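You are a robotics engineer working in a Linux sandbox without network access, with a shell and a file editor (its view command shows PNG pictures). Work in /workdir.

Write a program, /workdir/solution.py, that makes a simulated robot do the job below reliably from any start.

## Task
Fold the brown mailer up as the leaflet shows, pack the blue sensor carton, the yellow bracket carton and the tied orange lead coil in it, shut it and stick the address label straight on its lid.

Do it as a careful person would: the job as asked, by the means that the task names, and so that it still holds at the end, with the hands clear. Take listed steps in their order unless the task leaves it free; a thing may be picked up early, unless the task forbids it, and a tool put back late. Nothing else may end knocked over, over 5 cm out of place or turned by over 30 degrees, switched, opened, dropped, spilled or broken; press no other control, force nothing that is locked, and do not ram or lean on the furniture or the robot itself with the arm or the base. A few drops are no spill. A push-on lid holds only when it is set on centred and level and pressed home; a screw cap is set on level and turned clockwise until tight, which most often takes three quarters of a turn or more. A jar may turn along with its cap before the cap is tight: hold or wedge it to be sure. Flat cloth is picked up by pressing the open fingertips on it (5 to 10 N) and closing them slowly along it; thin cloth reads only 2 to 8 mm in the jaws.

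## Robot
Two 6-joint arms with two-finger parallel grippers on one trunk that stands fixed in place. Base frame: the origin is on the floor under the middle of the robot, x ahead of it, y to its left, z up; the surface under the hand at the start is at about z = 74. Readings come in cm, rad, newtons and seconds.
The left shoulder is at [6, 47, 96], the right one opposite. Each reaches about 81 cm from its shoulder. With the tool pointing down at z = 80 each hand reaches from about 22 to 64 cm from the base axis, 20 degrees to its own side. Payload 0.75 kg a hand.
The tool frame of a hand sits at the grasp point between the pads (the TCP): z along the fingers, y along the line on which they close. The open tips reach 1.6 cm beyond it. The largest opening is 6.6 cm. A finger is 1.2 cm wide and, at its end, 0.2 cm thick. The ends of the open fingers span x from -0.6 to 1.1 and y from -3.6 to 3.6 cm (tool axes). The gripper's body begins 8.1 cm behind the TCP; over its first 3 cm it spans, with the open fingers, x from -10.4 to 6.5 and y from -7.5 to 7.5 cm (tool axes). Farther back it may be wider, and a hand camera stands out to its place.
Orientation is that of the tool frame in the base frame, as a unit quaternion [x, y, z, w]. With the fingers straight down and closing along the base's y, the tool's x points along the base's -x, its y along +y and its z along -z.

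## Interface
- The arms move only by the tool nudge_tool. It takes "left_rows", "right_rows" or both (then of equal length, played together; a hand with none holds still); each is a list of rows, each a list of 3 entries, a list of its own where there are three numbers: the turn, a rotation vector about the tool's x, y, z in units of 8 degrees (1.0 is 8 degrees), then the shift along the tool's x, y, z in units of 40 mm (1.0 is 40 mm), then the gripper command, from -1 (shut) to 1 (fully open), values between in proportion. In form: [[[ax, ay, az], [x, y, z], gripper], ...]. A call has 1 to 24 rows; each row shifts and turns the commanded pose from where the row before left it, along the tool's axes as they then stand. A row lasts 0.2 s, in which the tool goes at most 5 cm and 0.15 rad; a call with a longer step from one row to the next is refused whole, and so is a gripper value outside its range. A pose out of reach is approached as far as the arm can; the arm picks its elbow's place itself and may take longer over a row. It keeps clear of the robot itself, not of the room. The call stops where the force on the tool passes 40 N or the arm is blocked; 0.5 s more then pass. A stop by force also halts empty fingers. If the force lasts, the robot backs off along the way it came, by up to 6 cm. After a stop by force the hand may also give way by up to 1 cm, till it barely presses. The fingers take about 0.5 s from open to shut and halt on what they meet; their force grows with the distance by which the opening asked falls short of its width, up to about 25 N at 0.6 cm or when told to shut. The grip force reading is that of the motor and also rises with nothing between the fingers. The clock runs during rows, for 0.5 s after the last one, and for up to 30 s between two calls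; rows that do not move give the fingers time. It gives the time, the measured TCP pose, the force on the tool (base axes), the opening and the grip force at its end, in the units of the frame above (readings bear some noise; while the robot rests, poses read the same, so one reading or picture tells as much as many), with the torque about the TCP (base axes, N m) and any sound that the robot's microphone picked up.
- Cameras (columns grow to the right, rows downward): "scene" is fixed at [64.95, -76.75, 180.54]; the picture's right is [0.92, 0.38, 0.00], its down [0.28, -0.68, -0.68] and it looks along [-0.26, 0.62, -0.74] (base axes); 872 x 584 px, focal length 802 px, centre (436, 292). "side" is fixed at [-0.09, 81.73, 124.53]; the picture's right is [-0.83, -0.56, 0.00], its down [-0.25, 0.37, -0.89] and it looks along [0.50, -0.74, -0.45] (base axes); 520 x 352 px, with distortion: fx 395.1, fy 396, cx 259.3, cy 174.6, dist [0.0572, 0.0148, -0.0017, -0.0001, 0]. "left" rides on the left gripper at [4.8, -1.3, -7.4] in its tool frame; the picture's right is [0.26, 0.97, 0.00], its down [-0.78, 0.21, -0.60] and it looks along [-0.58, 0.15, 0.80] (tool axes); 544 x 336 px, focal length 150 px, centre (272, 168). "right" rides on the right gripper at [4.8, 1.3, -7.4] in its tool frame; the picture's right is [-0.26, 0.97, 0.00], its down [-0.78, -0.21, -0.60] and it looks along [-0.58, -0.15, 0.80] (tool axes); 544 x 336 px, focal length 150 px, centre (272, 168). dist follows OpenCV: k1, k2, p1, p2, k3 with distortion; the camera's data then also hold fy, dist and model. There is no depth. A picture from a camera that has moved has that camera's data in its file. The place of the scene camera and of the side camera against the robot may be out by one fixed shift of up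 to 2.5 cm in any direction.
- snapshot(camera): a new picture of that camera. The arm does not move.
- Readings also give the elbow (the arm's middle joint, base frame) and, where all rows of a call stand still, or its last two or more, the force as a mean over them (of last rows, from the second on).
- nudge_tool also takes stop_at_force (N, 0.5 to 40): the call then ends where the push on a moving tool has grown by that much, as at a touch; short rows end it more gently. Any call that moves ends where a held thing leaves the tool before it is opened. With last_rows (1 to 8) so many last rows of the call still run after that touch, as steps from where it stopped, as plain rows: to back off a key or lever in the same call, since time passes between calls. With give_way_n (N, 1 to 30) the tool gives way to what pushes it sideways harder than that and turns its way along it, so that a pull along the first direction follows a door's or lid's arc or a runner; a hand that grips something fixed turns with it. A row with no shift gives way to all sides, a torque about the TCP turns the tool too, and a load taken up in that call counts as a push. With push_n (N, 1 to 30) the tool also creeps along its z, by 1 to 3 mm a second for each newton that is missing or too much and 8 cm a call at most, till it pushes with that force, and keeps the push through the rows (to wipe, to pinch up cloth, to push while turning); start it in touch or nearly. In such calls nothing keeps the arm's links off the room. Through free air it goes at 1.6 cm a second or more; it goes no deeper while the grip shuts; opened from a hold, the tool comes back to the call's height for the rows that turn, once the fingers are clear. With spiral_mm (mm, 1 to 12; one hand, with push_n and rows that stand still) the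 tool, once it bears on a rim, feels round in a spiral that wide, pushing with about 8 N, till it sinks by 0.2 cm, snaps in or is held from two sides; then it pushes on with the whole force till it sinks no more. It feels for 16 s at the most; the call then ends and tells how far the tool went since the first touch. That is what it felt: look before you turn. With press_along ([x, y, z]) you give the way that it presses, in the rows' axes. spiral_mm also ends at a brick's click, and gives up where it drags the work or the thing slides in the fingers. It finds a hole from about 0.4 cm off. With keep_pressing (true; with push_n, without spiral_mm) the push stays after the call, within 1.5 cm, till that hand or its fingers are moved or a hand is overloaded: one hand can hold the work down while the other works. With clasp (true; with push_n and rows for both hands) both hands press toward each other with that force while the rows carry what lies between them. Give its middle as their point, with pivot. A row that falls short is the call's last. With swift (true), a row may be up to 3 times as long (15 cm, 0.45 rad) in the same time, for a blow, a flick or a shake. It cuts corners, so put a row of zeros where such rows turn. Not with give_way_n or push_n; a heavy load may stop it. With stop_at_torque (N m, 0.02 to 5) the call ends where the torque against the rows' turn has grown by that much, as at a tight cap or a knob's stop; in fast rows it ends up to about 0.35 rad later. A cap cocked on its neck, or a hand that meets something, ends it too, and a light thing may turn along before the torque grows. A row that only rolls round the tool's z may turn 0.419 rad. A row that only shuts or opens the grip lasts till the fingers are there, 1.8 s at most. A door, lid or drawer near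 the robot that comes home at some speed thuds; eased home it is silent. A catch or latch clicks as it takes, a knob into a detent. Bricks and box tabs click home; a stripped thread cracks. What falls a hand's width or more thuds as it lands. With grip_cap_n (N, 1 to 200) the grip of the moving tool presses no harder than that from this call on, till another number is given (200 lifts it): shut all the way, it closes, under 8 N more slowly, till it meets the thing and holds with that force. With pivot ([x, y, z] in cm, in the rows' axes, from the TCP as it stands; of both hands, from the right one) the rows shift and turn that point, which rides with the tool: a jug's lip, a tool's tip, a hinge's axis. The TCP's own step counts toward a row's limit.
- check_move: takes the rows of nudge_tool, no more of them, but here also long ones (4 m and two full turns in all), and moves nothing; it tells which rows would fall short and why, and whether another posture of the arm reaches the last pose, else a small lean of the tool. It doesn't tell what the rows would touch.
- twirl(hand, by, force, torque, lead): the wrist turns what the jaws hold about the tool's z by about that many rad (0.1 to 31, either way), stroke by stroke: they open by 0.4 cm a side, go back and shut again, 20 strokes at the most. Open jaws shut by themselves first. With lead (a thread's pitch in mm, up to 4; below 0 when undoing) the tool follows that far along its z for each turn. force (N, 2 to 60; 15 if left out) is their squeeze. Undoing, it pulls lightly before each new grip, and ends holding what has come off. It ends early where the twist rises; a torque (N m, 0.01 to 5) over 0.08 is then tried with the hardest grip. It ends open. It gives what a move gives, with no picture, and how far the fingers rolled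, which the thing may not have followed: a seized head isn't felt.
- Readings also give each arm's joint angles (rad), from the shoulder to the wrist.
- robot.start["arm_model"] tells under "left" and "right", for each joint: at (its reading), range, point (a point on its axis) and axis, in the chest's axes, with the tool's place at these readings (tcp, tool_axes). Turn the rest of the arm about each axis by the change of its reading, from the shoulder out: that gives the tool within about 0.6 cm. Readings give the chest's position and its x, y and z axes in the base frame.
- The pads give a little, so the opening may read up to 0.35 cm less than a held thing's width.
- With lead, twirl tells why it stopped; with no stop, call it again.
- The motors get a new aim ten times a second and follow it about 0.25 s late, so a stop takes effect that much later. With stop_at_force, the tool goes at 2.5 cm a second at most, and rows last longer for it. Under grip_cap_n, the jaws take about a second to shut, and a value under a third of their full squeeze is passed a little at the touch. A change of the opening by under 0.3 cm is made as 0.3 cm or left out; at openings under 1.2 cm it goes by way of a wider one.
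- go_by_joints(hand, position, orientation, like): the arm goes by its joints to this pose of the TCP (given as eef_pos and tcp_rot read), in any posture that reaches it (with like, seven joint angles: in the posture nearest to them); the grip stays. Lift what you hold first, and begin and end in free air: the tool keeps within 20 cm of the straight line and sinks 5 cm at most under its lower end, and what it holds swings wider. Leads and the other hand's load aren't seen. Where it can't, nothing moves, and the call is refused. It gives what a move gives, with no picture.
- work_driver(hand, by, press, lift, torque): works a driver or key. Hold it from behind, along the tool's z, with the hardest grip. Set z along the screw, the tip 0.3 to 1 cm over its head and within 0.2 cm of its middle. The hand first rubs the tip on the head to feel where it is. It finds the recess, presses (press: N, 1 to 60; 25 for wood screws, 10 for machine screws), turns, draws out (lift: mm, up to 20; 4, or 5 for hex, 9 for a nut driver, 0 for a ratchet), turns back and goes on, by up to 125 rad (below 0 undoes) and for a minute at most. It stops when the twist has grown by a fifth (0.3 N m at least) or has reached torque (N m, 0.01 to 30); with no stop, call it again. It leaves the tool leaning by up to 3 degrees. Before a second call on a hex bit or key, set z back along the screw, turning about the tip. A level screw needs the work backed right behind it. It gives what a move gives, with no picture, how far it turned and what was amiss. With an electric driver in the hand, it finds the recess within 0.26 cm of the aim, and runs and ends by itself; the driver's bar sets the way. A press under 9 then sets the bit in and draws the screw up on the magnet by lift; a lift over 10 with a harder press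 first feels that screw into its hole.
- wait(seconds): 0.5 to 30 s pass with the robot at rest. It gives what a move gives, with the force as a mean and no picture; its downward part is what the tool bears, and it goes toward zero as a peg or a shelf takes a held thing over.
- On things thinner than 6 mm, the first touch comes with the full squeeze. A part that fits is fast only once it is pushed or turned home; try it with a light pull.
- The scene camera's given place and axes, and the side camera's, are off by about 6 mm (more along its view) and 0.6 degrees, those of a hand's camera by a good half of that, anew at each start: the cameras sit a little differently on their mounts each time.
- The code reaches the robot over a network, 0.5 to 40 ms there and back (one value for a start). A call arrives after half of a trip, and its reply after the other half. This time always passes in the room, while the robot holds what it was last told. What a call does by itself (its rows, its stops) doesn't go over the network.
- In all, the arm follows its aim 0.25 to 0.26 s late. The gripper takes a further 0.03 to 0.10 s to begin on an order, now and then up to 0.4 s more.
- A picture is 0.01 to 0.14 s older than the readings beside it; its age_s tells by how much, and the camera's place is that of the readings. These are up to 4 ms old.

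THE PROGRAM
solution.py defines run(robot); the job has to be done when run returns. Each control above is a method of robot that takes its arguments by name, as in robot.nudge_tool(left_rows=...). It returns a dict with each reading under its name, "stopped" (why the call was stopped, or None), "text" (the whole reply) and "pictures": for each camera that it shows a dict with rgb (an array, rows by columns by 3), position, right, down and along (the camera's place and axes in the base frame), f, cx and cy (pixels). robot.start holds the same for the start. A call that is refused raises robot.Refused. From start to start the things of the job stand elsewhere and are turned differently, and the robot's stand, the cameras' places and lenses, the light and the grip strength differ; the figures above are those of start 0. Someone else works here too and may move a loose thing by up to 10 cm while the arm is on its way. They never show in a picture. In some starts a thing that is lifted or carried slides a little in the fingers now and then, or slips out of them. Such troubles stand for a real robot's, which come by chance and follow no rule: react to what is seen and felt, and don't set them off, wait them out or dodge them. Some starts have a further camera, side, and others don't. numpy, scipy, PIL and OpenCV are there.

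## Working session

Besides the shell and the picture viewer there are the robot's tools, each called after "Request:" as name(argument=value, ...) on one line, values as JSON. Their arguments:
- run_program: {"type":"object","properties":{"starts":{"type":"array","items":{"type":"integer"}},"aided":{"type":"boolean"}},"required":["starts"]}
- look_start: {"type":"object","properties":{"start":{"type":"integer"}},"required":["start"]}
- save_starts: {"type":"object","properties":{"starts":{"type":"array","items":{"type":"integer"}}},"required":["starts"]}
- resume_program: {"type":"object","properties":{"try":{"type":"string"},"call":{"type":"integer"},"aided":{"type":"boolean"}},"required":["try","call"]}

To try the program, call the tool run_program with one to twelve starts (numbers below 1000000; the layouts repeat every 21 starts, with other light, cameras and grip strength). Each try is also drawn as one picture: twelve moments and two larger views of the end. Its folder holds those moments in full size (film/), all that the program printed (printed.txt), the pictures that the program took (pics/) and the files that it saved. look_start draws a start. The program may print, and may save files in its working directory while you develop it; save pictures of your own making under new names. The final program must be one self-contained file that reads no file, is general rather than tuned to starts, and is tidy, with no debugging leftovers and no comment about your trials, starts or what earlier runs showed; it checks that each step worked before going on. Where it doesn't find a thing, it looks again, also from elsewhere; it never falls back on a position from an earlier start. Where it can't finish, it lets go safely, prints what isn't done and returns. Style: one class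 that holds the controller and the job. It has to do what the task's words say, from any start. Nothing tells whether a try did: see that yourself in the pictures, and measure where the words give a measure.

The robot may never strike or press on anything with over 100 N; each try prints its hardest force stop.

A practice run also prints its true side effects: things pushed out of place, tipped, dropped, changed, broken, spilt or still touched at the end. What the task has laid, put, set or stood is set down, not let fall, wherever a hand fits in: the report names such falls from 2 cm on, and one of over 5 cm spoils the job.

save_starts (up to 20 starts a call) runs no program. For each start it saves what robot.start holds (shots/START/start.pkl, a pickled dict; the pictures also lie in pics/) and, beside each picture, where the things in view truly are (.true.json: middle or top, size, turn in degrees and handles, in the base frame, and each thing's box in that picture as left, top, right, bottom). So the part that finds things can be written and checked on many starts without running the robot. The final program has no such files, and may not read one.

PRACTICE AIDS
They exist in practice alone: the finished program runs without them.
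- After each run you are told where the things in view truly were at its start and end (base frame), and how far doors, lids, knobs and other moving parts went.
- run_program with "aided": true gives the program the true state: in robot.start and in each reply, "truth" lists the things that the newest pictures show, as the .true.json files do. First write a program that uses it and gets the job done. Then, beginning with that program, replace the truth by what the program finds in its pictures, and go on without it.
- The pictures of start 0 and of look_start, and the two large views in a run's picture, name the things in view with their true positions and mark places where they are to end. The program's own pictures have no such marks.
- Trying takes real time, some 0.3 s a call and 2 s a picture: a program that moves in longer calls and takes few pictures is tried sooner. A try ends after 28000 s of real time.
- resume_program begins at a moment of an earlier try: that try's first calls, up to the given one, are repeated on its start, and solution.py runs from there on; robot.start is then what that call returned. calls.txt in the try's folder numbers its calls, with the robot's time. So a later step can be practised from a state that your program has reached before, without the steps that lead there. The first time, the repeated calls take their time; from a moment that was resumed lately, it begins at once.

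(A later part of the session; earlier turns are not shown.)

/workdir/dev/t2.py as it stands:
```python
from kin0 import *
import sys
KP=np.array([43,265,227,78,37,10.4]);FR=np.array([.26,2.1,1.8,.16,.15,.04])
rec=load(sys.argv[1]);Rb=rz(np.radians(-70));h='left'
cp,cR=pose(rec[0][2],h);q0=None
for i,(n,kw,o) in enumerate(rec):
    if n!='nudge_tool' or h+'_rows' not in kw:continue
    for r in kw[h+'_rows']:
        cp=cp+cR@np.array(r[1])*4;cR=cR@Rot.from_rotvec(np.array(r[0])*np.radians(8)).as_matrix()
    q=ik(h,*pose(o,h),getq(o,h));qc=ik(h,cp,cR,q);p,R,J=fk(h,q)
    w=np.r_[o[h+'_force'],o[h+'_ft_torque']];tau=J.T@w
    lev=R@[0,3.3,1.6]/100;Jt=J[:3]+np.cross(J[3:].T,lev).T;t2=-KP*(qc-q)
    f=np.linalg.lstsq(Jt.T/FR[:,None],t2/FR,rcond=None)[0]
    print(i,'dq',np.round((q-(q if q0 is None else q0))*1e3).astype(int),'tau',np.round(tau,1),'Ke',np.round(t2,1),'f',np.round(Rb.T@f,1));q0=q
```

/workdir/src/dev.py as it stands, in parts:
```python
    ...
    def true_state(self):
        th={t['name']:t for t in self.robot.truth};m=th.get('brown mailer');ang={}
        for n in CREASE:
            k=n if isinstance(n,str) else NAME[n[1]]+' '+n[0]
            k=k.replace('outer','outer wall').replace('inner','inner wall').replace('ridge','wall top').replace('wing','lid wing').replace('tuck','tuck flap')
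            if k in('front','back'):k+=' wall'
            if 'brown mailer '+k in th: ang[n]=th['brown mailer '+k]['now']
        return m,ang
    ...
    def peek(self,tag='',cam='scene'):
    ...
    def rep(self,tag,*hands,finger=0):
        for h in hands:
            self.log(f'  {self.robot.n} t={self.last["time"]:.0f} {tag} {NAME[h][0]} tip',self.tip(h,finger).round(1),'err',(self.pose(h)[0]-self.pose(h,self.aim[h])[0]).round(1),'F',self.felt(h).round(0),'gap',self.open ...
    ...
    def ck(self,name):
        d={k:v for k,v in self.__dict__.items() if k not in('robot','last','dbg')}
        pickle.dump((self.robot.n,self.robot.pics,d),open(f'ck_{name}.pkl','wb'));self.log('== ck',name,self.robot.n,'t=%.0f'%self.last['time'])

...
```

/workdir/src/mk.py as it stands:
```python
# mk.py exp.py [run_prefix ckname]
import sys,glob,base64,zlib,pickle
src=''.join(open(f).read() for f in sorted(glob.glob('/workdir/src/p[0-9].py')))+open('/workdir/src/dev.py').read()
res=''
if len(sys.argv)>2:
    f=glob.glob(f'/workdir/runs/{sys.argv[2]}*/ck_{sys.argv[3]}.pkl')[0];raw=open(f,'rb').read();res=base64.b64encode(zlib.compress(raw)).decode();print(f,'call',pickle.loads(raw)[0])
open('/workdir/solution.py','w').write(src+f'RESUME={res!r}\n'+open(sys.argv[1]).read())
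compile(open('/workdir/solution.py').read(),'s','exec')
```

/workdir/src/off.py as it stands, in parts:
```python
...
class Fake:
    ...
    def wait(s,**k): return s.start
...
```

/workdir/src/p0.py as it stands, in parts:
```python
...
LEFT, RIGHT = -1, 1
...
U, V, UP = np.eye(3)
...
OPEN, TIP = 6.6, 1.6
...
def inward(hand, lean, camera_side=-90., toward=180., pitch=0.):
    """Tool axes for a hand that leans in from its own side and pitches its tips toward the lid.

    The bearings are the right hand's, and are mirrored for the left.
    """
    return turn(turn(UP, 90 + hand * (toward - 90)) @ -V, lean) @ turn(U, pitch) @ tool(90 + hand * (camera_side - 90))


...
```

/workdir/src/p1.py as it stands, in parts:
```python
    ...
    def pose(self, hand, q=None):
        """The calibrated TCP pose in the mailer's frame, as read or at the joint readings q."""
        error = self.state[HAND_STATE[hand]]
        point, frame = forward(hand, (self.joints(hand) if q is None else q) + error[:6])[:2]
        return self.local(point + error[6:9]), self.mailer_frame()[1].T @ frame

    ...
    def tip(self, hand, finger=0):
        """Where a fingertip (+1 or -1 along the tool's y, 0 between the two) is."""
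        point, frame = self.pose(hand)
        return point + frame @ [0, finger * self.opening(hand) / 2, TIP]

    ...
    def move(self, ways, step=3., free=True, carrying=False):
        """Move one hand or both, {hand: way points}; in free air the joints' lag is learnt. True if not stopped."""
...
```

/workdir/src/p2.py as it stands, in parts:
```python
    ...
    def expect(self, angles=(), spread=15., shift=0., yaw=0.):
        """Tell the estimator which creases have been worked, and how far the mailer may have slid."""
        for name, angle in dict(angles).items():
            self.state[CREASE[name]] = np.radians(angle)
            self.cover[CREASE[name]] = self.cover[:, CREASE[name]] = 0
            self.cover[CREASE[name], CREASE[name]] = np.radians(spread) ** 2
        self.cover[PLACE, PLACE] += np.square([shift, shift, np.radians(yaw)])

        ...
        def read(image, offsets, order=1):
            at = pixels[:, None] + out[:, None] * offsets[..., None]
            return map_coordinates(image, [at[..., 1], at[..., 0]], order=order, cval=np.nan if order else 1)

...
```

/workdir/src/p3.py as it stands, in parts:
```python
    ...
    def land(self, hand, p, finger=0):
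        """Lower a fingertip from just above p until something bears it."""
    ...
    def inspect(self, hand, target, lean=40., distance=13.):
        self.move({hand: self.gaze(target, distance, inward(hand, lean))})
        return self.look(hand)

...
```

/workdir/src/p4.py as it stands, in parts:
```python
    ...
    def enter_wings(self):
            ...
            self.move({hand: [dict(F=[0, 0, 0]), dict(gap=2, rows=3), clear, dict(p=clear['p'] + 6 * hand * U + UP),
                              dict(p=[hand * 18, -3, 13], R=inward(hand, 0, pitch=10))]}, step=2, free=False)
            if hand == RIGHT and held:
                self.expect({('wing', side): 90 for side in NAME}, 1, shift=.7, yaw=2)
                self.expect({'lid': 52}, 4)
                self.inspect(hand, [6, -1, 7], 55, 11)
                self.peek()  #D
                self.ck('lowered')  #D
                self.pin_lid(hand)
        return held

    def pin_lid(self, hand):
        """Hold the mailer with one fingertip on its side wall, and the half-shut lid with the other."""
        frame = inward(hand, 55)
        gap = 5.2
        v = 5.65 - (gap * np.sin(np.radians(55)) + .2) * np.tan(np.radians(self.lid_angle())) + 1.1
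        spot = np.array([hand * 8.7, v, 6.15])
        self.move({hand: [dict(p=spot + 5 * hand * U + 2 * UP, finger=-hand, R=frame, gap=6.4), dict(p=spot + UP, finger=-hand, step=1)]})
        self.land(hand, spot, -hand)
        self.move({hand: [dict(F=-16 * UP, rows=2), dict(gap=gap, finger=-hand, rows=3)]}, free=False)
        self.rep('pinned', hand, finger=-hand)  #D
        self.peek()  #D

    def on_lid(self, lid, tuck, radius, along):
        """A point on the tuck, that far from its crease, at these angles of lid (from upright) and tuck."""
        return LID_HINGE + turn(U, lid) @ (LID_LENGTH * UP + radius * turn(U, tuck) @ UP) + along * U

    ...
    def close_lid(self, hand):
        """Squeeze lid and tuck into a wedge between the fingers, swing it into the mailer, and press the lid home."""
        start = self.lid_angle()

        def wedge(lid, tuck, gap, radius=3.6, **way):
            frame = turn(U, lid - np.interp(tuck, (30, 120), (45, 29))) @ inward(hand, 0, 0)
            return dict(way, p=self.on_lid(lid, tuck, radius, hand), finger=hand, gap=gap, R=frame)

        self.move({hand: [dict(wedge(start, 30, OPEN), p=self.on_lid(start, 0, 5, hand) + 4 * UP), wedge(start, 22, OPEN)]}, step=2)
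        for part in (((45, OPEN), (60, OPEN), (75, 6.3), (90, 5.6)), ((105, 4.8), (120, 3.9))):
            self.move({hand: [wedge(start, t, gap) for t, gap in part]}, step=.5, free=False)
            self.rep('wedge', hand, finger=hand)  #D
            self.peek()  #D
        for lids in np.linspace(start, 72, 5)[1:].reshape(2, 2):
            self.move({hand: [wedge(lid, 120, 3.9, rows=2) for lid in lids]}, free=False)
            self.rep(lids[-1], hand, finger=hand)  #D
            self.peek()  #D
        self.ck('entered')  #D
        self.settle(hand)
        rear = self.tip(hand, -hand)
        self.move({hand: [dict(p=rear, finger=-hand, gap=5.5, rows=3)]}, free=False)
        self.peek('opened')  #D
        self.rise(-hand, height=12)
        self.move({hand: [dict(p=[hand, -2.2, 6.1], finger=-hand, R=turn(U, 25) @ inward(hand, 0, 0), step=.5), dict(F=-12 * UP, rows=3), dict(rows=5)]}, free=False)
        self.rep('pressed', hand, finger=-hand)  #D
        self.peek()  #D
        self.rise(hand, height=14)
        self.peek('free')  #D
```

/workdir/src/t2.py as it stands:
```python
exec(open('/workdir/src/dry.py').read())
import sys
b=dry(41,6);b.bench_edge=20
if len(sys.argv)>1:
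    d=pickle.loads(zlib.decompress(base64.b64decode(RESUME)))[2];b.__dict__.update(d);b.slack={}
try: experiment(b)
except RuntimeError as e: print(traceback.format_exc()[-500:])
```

```bash
cd /workdir/src; python3 - <<'E'
s=open('p4.py').read()
a=s.index("    def pin_lid(");b=s.index("    def on_lid(")
s=s[:a]+'''    def pin_lid(self, hand):
        """Hold the mailer with one fingertip on its side wall, against the wing, and the half-shut lid with the other."""
        way = dict(finger=-hand, R=inward(hand, 62), gap=OPEN)
        self.move({hand: [dict(way, p=[hand * 12, 1, 8]), dict(way, p=[hand * 7.5, 1, 7.6], step=.8), dict(rows=2)]}, free=False)
        self.rep('at wing', hand, finger=-hand)  #D
        self.peek()  #D
        self.land(hand, [hand * 7.5, 1, 6.3], -hand)
        pinned = self.tip(hand, -hand)[2] > 5.4
        if pinned:
            self.move({hand: [dict(F=-16 * UP, rows=3), dict(gap=5.2, finger=-hand, rows=3)]}, free=False)
        self.rep('pinned', hand, finger=-hand)  #D
        self.peek()  #D
        return pinned

'''+s[b:]
s=s.replace("                self.pin_lid(hand)","                assert self.pin_lid(hand)")
s=s.replace("wedge(start, 22, OPEN)]","wedge(start, 15, OPEN)]").replace("(((45, OPEN), (60, OPEN)","(((30, OPEN), (45, OPEN), (60, OPEN)")
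open('p4.py','w').write(s)
E
cat > x13.py <<'E'
def experiment(b):
    b.quiet=1
    assert b.pin_lid(RIGHT);hand=LEFT
    p=b.tip(LEFT)-2.2*b.pose(LEFT)[1][:,2]
    b.move({hand: [dict(F=[0, 0, 0]), dict(gap=2, rows=3), dict(p=p), dict(p=p + 6 * hand * U + UP),dict(p=[hand * 18, -3, 13], R=inward(hand, 0, pitch=10))]}, step=2, free=False)
    b.peek('wings');b.expect({'lid':50,'tuck':38},6,shift=.8,yaw=3);b.inspect(LEFT,[-4,-2,8],40,13);b.ck('wings');assert b.true_state()[1].get(('wing',1),90)>78
    b.close_lid(LEFT);b.last=b.robot.wait(seconds=10);b.peek('later');b.ck('shut')
E
python3 mk.py x13.py 060 lowered; python3 t2.py r | head -20
```

```text
/workdir/runs/060_start20/ck_lowered.pkl call 242
close_lid:915<experiment:1001 {'l rail tuck': 0.3, 'l cam tuck': 0.1}
close_lid:921<experiment:1001 {'l rail tuck': 0.3, 'l cam tuck': 0.0}
close_lid:924<experiment:1001 {'l rail tuck': -0.4, 'l cam tuck': -0.2}
```

Request:
resume_program(try="060_start20", call=242, aided=true)

```text
start 20: the program ran to its end; ended at 486 s after 30 calls; force stops 0; side effects: none; picture: runs/061_start20/film.png
truly, at the start (base frame, cm): brown mailer middle [31.3, 0.2, 74.1], turned -87.0 degrees; blue sensor carton middle [35.0, 38.4, 74.9], turned -115.0 degrees; brown mailer inside top [31.7, 0.3, 74.3], turned -87.0 degrees; yellow bracket carton middle [44.7, 23.5, 74.9], turned 130.0 degrees; tied orange lead coil middle [64.7, 34.0, 74.8], turned -112.0 degrees; address label middle [27.2, -33.1, 81.5], turned -118.0 degrees; brown mailer back wall middle [39.8, 0.7, 74.1], turned to -0.0 degrees (shut 90.0, open 0.0); brown mailer right back ear middle [40.3, -10.8, 74.1], turned to 0.0 degrees (shut 90.0, open 0.0); brown mailer right outer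 wall middle [32.0, -12.0, 74.1], turned to -0.0 degrees (shut 90.0, open 0.0); brown mailer right wall top middle [32.2, -15.2, 74.1], turned to 0.0 degrees (shut 90.0, open 0.0); brown mailer front wall middle [22.8, -0.2, 74.1], turned to 0.0 degrees (shut 90.0, open 0.0); brown mailer right front ear middle [23.5, -11.7, 74.1], turned to -0.0 degrees (shut 90.0, open 0.0); brown mailer lid middle [48.2, 1.2, 74.1], turned to -0.0 degrees (shut 90.0, open 0.0); brown mailer right inner wall middle [32.3, -18.4, 74.1], turned to 0.0 degrees (shut 90.0, open 0.0); brown mailer right lid wing middle [48.9, -9.1, 74.1], turned to 0.0 degrees (shut 90.0, open 0.0); brown mailer left back ear middle [39.0, 12.2, 74.1], turned to 0.0 degrees (shut 90.0, open 0.0)
truly, at the end (base frame, cm): brown mailer middle [40.3, 5.4, 74.1], turned -86.0 degrees; blue sensor carton middle [35.0, 38.4, 74.9], turned -115.0 degrees; yellow bracket carton middle [51.5, 23.1, 74.9], turned 125.0 degrees; tied orange lead coil middle [64.7, 34.0, 74.8], turned -112.0 degrees; address label middle [27.2, -33.1, 81.5], turned -118.0 degrees; brown mailer tuck flap middle [35.1, 5.1, 80.8], turned to 100.6 degrees (shut 90.0, open 0.0); brown mailer lid middle [40.6, 5.4, 81.6], turned to 71.6 degrees (shut 90.0, open 0.0); brown mailer right wall top middle [40.9, -3.6, 79.9], turned to 93.4 degrees (shut 90.0, open 0.0); brown mailer right lid wing middle [40.4, -2.9, 79.6], turned to 88.4 degrees (shut 90.0, open 0.0); brown mailer front wall middle [34.5, 5.0, 77.0], turned to 87.9 degrees (shut 90.0, open 0.0); brown mailer right outer wall middle [40.9, -3.9, 77.1], turned to 89.5 degrees (shut 90.0, open 0.0); brown mailer right inner wall middle [40.8, -3.2, 77.1], turned to 86.0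 degrees (shut 90.0, open 0.0); brown mailer left lid wing middle [39.4, 13.6, 79.6], turned to 88.4 degrees (shut 90.0, open 0.0); brown mailer left wall top middle [39.7, 14.4, 80.0], turned to 79.3 degrees (shut 90.0, open 0.0); brown mailer left inner wall middle [39.7, 14.0, 77.2], turned to 99.9 degrees (shut 90.0, open 0.0); brown mailer left outer wall middle [39.7, 14.7, 77.1], turned to 89.6 degrees (shut 90.0, open 0.0)
truly, parts that move: brown mailer back wall turns from 90 (shut) to 0 (open) degrees: -0 at the start, -0 to 91.3 on the way, 90.8 at the end; brown mailer right back ear turns from 90 (shut) to 0 (open) degrees: 0 at the start, 0 to 0 on the way, 0 at the end; brown mailer right outer wall turns from 90 (shut) to 0 (open) degrees: -0 at the start, -0 to 90 on the way, 89.5 at the end; brown mailer right wall top turns from 90 (shut) to 0 (open) degrees: 0 at the start, 0 to 93.6 on the way, 93.4 at the end; brown mailer front wall turns from 90 (shut) to 0 (open) degrees: 0 at the start, 0 to 90.4 on the way, 87.9 at the end; brown mailer right front ear turns from 90 (shut) to 0 (open) degrees: -0 at the start, -0 to -0 on the way, -0 at the end; brown mailer lid turns from 90 (shut) to 0 (open) degrees: -0 at the start, -0 to 73.1 on the way, 71.6 at the end; brown mailer right inner wall turns from 90 (shut) to 0 (open) degrees: 0 at the start, 0 to 98.7 on the way, 86 at the end
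```

```bash
cd /workdir; ./L 260 | sed -E 's/(front|back|[fb]ear.|outer.|ridge.|inner.)=[-0-9()]+ ?//g'
```

```text
/workdir/runs/061_start20
  243 t=447 at wing r tip [7.6 1.1 7.6] err [0.1 0.2 0. ] F [ 3. -3.  2.] gap 6.6 0.1
 #246 pic69  TRUE [40.6, 3.9] -86.0 tilt 4 lid=50 tuck=33 wingL=88 wingR=88
  248 t=449 land r tip [7.2 1.  5.7] err [-0.3 -0.   0.2] F [ 0. -1.  5.] gap 6.55 0.0
  249 t=451 pinned r tip [7.  1.  5.5] err [-0.2  0.  -0.2] F [-1. -1. 16.] gap 5.12 0.1
 #250 pic70  TRUE [40.6, 4.8] -87.0  lid=50 tuck=31 wingL=91 wingR=90
 #252 pic71 wings TRUE [40.6, 4.8] -86.0  lid=50 tuck=36 wingL=88 wingR=90
 look pic72 l ok 308 0.50 [ 40.6   4.5 -86.9] err [ 0.  -0.3 -0.9] lid=52(50) tuck=34(36) wingL=90(88) wingR=90(90)
== ck wings 254 t=457
  256 t=464 wedge l tip [-1.1 -5.7  9.6] err [-0.1 -0.5 -0.4] F [ 1. -2.  5.] gap 5.67 0.6
 #257 pic73  TRUE [40.6, 4.8] -87.0  lid=53 tuck=85 wingL=88 wingR=90
  258 t=466 wedge l tip [-1.1 -4.   8.8] err [-0.1 -0.6 -0.4] F [-1. -3.  6.] gap 3.9 1.3
 #259 pic74  TRUE [40.9, 4.8] -88.0  lid=57 tuck=108 wingL=88 wingR=89
  260 t=467 61.642499954927885 l tip [-1.  -4.2  7.3] err [ 0.1 -0.2 -0.2] F [ 1. -3.  5.] gap 3.9 1.4
 #261 pic75  TRUE [40.9, 4.8] -88.0  lid=63 tuck=112 wingL=88 wingR=89
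  262 t=468 72.0 l tip [-1.  -4.2  5.7] err [ 0.  -0.2 -0.1] F [ 1. -2.  4.] gap 3.93 1.8
 #263 pic76  TRUE [40.9, 4.8] -88.0  lid=72 tuck=112 wingL=88 wingR=88
== ck entered 263 t=468
 #265 pic77 opened TRUE [40.9, 4.8] -88.0  lid=71 tuck=109 wingL=88 wingR=88
  267 t=474 pressed l tip [-1.1 -0.6  7.9] err [-0.1  1.7  1.7] F [ 0.  2. 24.] gap 5.36 0.1
 #268 pic78  TRUE [40.6, 4.7] -88.0 tilt 2 lid=73 tuck=103 wingL=88 wingR=88
 #270 pic79 free TRUE [40.3, 5.4] -86.0  lid=72 tuck=101 wingL=88 wingR=88
 #272 pic80 later TRUE [40.3, 5.4] -86.0  lid=72 tuck=101 wingL=88 wingR=88
== ck shut 272 t=486
end t=486 calls 272
```

```bash
cd /workdir; ls; ls src; wc -l src/*.py; cat src/p0.py
```

```text
L
dev
fits.py
geo.py
pics
runs
sheet.py
shots
solution.py
src
start0
summ.py
t.py
txt.py
v
dev.py
dry.py
mk.py
off.py
p0.py
p1.py
p2.py
p3.py
p4.py
reach.py
rec.py
t1.py
t2.py
t3.py
t4.py
t5.py
t6.py
t7.py
tips.py
x1.py
x10.py
x11.py
x12.py
x13.py
x2.py
x3.py
x4.py
x5.py
x6.py
x7.py
x8.py
x9.py
xh.py
   65 src/dev.py
   51 src/dry.py
    8 src/mk.py
   11 src/off.py
  150 src/p0.py
  174 src/p1.py
  231 src/p2.py
  264 src/p3.py
  109 src/p4.py
    7 src/reach.py
   11 src/rec.py
   26 src/t1.py
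    7 src/t2.py
    8 src/t3.py
   15 src/t4.py
   21 src/t5.py
   22 src/t6.py
    7 src/t7.py
   20 src/tips.py
   11 src/x1.py
   17 src/x10.py
   11 src/x11.py
   26 src/x12.py
    7 src/x13.py
   31 src/x2.py
    6 src/x3.py
   39 src/x4.py
   15 src/x5.py
   16 src/x6.py
   23 src/x7.py
   20 src/x8.py
   13 src/x9.py
    6 src/xh.py
 1448 total
"""Fold a die-cut mailer, pack it, shut it and label it, with two arms and their hand cameras.

Lengths are in cm, forces in N, and angles in degrees unless they are joint readings or estimator
states. The job is written in the mailer's frame: origin under the middle of its floor, u to the
right, v toward the lid, z up. A hand, like a side of the mailer, is -1 (left) or +1 (right).
"""
import re

import cv2
import numpy as np
from scipy.ndimage import map_coordinates
from scipy.spatial.transform import Rotation

LEFT, RIGHT = -1, 1
NAME = {LEFT: 'left', RIGHT: 'right'}
U, V, UP = np.eye(3)
BENCH_Z = 74.0

# Arm: shoulders, links, joint ranges (rad) and joint stiffness (N m / rad).
SHOULDER = {LEFT: np.array([6., 47., 96.]), RIGHT: np.array([6., -47., 96.])}
UPPER_ARM, FOREARM, WRIST = np.array([5.955, 0., 30.]), 30., 19.97
JOINT_LOW = np.array([-3.0, -1.78, .07, -3.0, .15, -3.0])
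JOINT_HIGH = np.array([3.0, 1.19, 3.07, 3.0, 2.16, 3.0])
STIFFNESS = np.array([43., 265., 227., 78., 37., 10.4])
OPEN, TIP = 6.6, 1.6

# An open fingertip's corner (tool axes); in the left camera, the two borders that leave it and their normals (px).
FINGER_CORNER = np.array([.85, 3.36, TIP])
FINGER_BORDERS = {-1: [[(-30, 3), (-.1, -1)], [(-.8, 13), (1, .06)]], 1: [[(27, 14), (.46, -.89)], [(-5, 11), (-.91, -.42)]]}

# Die-cut: for each panel its parent, a point on its crease, the crease's axis and its outline.
CARD = .3
PANELS = {
    'floor': (None, None, None, [(-9.32, -5.65), (9.32, -5.65), (9.32, 5.65), (-9.32, 5.65)]),
    'front': ('floor', (0, -5.65), -U, [(-9, -11.36), (-1, -11.36), (-.7, -10.65), (0, -10.35), (.7, -10.65),
                                        (1, -11.36), (9, -11.36), (9, -5.65), (-9, -5.65)]),
    'back': ('floor', (0, 5.65), U, [(-9, 5.65), (9, 5.65), (9, 11.45), (-9, 11.45)]),
    'lid': ('back', (0, 11.45), U, [(-8.2, 11.45), (8.2, 11.45), (8.2, 22.42), (-8.2, 22.42)]),
    'tuck': ('lid', (0, 22.42), U, [(-7.7, 22.42), (7.7, 22.42), (7.7, 26), (7.3, 27.1), (6.1, 27.7),
                                    (-6.1, 27.7), (-7.3, 27.1), (-7.7, 26)]),
}
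SIDE_PANELS = {
    'front ear': ('front', 9, [(9, -11.2), (11.6, -11), (14, -9.6), (14, -6.3), (13.7, -5.9), (9, -5.9)]),
    'back ear': ('back', 9, [(9, 5.9), (13.7, 5.9), (14, 6.3), (14, 9.6), (11.6, 11), (9, 11.2)]),
    'outer': ('floor', 9.32, [(9.32, -5.65), (15.13, -5.65), (15.13, 5.65), (9.32, 5.65)]),
    'ridge': ('outer', 15.13, [(15.13, -5.35), (15.81, -5.35), (15.81, 5.35), (15.13, 5.35)]),
    'inner': ('ridge', 15.81, [(15.81, -5.35), (21.25, -5.05), (21.25, -4), (21.65, -3.8), (21.65, -2.2),
                               (21.25, -2), (21.25, 2), (21.65, 2.2), (21.65, 3.8), (21.25, 4), (21.25, 5.05),
                               (15.81, 5.35)]),
    'wing': ('lid', 8.2, [(8.2, 11.5), (9.6, 12), (10.75, 13), (11.9, 14.5), (13, 16.3), (13, 19.9), (8.2, 21.8)]),
}
PANELS.update({(name, s): ((parent, s) if parent in SIDE_PANELS else parent, (s * crease, 0), -s * V,
                           [(s * u, v) for u, v in outline[::s]])
               for s in NAME for name, (parent, crease, outline) in SIDE_PANELS.items()})

# While a wall is cranked over by an ear: the wall's angles, and the ear's that keep the hand off the bench.
EAR_PATH = {1: ((0, 20, 60, 90, 120, 170), (78, 60, 25, -5, -45, -78)),
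            -1: ((0, 20, 40, 70, 90, 150, 170), (88, 88, 75, 22, 2, -45, -47))}

# Rolling a side wall over: u and z of the inner fingertip, the tool's lean, its opening and its pitch.
ROLL_ENTRY = ((22, 8, 35, 0, 0), (23, 1.6, 40, 0, 0), (21.5, 1.6, 48, 0, 0), (19.8, 1.9, 52, 0, 0), (18.6, 2, 52, 0, 0))
ROLL_OVER = ((16.6, 4.7, 60, 0, 0), (14.4, 7.2, 60, 3, 0), (11.8, 8.3, 60, 5.4, 0), (9.5, 8.7, 60, 5.4, 0),
             (7.9, 8.5, 60, 5.4, 0), (6.6, 7.6, 55, 5.4, 3), (6.1, 6.2, 50, 5.4, 7), (6.1, 4.7, 35, 4.4, 13),
             (6.2, 3.6, 18, 3.8, 19), (6.3, 2.4, 6, 3.7, 23), (6.4, 1.1, 0, 3.7, 24))
ROLL_SQUEEZE = ((7.2, 1.3, -4, 2.6, 24), (7.8, 1.5, -4, 1.9, 24), (8.3, 1.7, -4, 1.2, 24), (8.6, 1.8, -4, .2, 24))

LID_HINGE, LID_LENGTH = np.array([0, 5.65, 5.95]), 10.97

# Estimator state: per hand 6 joint offsets, 3 of base shift and 6 of camera mount; then a twist of
# the camera that holds for one picture only, the mailer's x, y and yaw, and its crease angles.
HAND_STATE = {LEFT: np.arange(15), RIGHT: np.arange(15, 30)}
WOBBLE, PLACE = np.arange(30, 36), np.arange(36, 39)
CREASE = {name: 38 + i for i, name in enumerate(PANELS) if i}
HAND_SPREAD = [.035] * 6 + [.5] * 3 + [.3] * 3 + [.007] * 3
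WOBBLE_SPREAD = [.1] * 3 + [.005] * 3


def unit(v):
    return np.asarray(v, float) / np.linalg.norm(v)


def spin(axis, rad=1.):
    """The matrix of a turn by the rotation vector axis * rad."""
    return cv2.Rodrigues(np.asarray(axis, float) * rad)[0]


def turn(axis, degrees):
    return spin(axis, np.radians(degrees))


def wrap(rad):
    return (rad + np.pi) % (2 * np.pi) - np.pi


def tool(camera_side, lean=0., toward=0.):
    """Tool axes: fingers down with the camera at that bearing, then the tips leant toward a bearing."""
    return turn(turn(UP, toward) @ -V, lean) @ turn(UP, camera_side) @ np.diag([1., -1., -1.])


def inward(hand, lean, camera_side=-90., toward=180., pitch=0.):
    """Tool axes for a hand that leans in from its own side and pitches its tips toward the lid.

    The bearings are the right hand's, and are mirrored for the left.
    """
    return turn(turn(UP, 90 + hand * (toward - 90)) @ -V, lean) @ turn(U, pitch) @ tool(90 + hand * (camera_side - 90))


def forward(hand, q):
    """TCP, tool axes, and each joint's axis and a point on it."""
    point, frame, axes, points = SHOULDER[hand], np.eye(3), [], []
    links = (0 * UP, UPPER_ARM, FOREARM * UP, 0 * UP, 0 * UP, WRIST * UP)
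    for angle, axis, link in zip(q, (UP, V, V, UP, V, UP), links):
        axes.append(frame @ axis)
        points.append(point)
        frame = frame @ spin(axis, angle)
        point = point + frame @ link
    return point, frame, np.array(axes), np.array(points)


def inverse(hand, point, frame):
    """Joint angles for a TCP pose, elbow up; beyond reach, those of the stretched arm."""
    wrist = point - WRIST * frame[:, 2] - SHOULDER[hand]
    out, far, upper = np.hypot(*wrist[:2]), np.linalg.norm(wrist), np.linalg.norm(UPPER_ARM)
    waist = np.arctan2(wrist[1], wrist[0])
    first = np.arctan2(out, wrist[2]) - np.arccos(min((upper ** 2 + far ** 2 - FOREARM ** 2) / (2 * upper * far), 1))
    second = np.arctan2(out - upper * np.sin(first), wrist[2] - upper * np.cos(first)) % (2 * np.pi)
    shoulder = first - np.arctan2(UPPER_ARM[0], UPPER_ARM[2])
    rest = (spin(UP, waist) @ spin(V, second)).T @ frame
    return np.array([waist, shoulder, second - shoulder, np.arctan2(rest[1, 2], rest[0, 2]),
                     np.arccos(np.clip(rest[2, 2], -1, 1)), np.arctan2(rest[2, 1], -rest[2, 0])])


class MailerJob:
    """The arms' controller, the estimator of the mailer's state, and the job itself."""

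    def __init__(self, robot):
        self.robot, self.last = robot, robot.start
        self.state = np.zeros(39 + len(CREASE))
        self.cover = np.diag(np.square(HAND_SPREAD * 2 + WOBBLE_SPREAD + [0.] * (3 + len(CREASE))) + 1e-6)
        self.command, self.aim, self.gap, self.force, self.heading, self.lag, self.mount = ({} for _ in range(7))
        for hand in NAME:
            point, frame = self.command[hand] = self.reading(hand)
            place, axes = self.stated_camera(self.last['pictures'][NAME[hand]])
            self.mount[hand] = frame.T @ (place - point), frame.T @ axes
            self.aim[hand], self.force[hand] = self.joints(hand), np.zeros(3)
            self.gap[hand] = min(self.opening(hand), OPEN)
            self.heading[hand], self.lag[hand] = np.zeros(6), np.zeros((2, 6))
        self.cast, self.clicks = {}, 0
        self.tips = []  #D
        self.bench_edge = 33.
```

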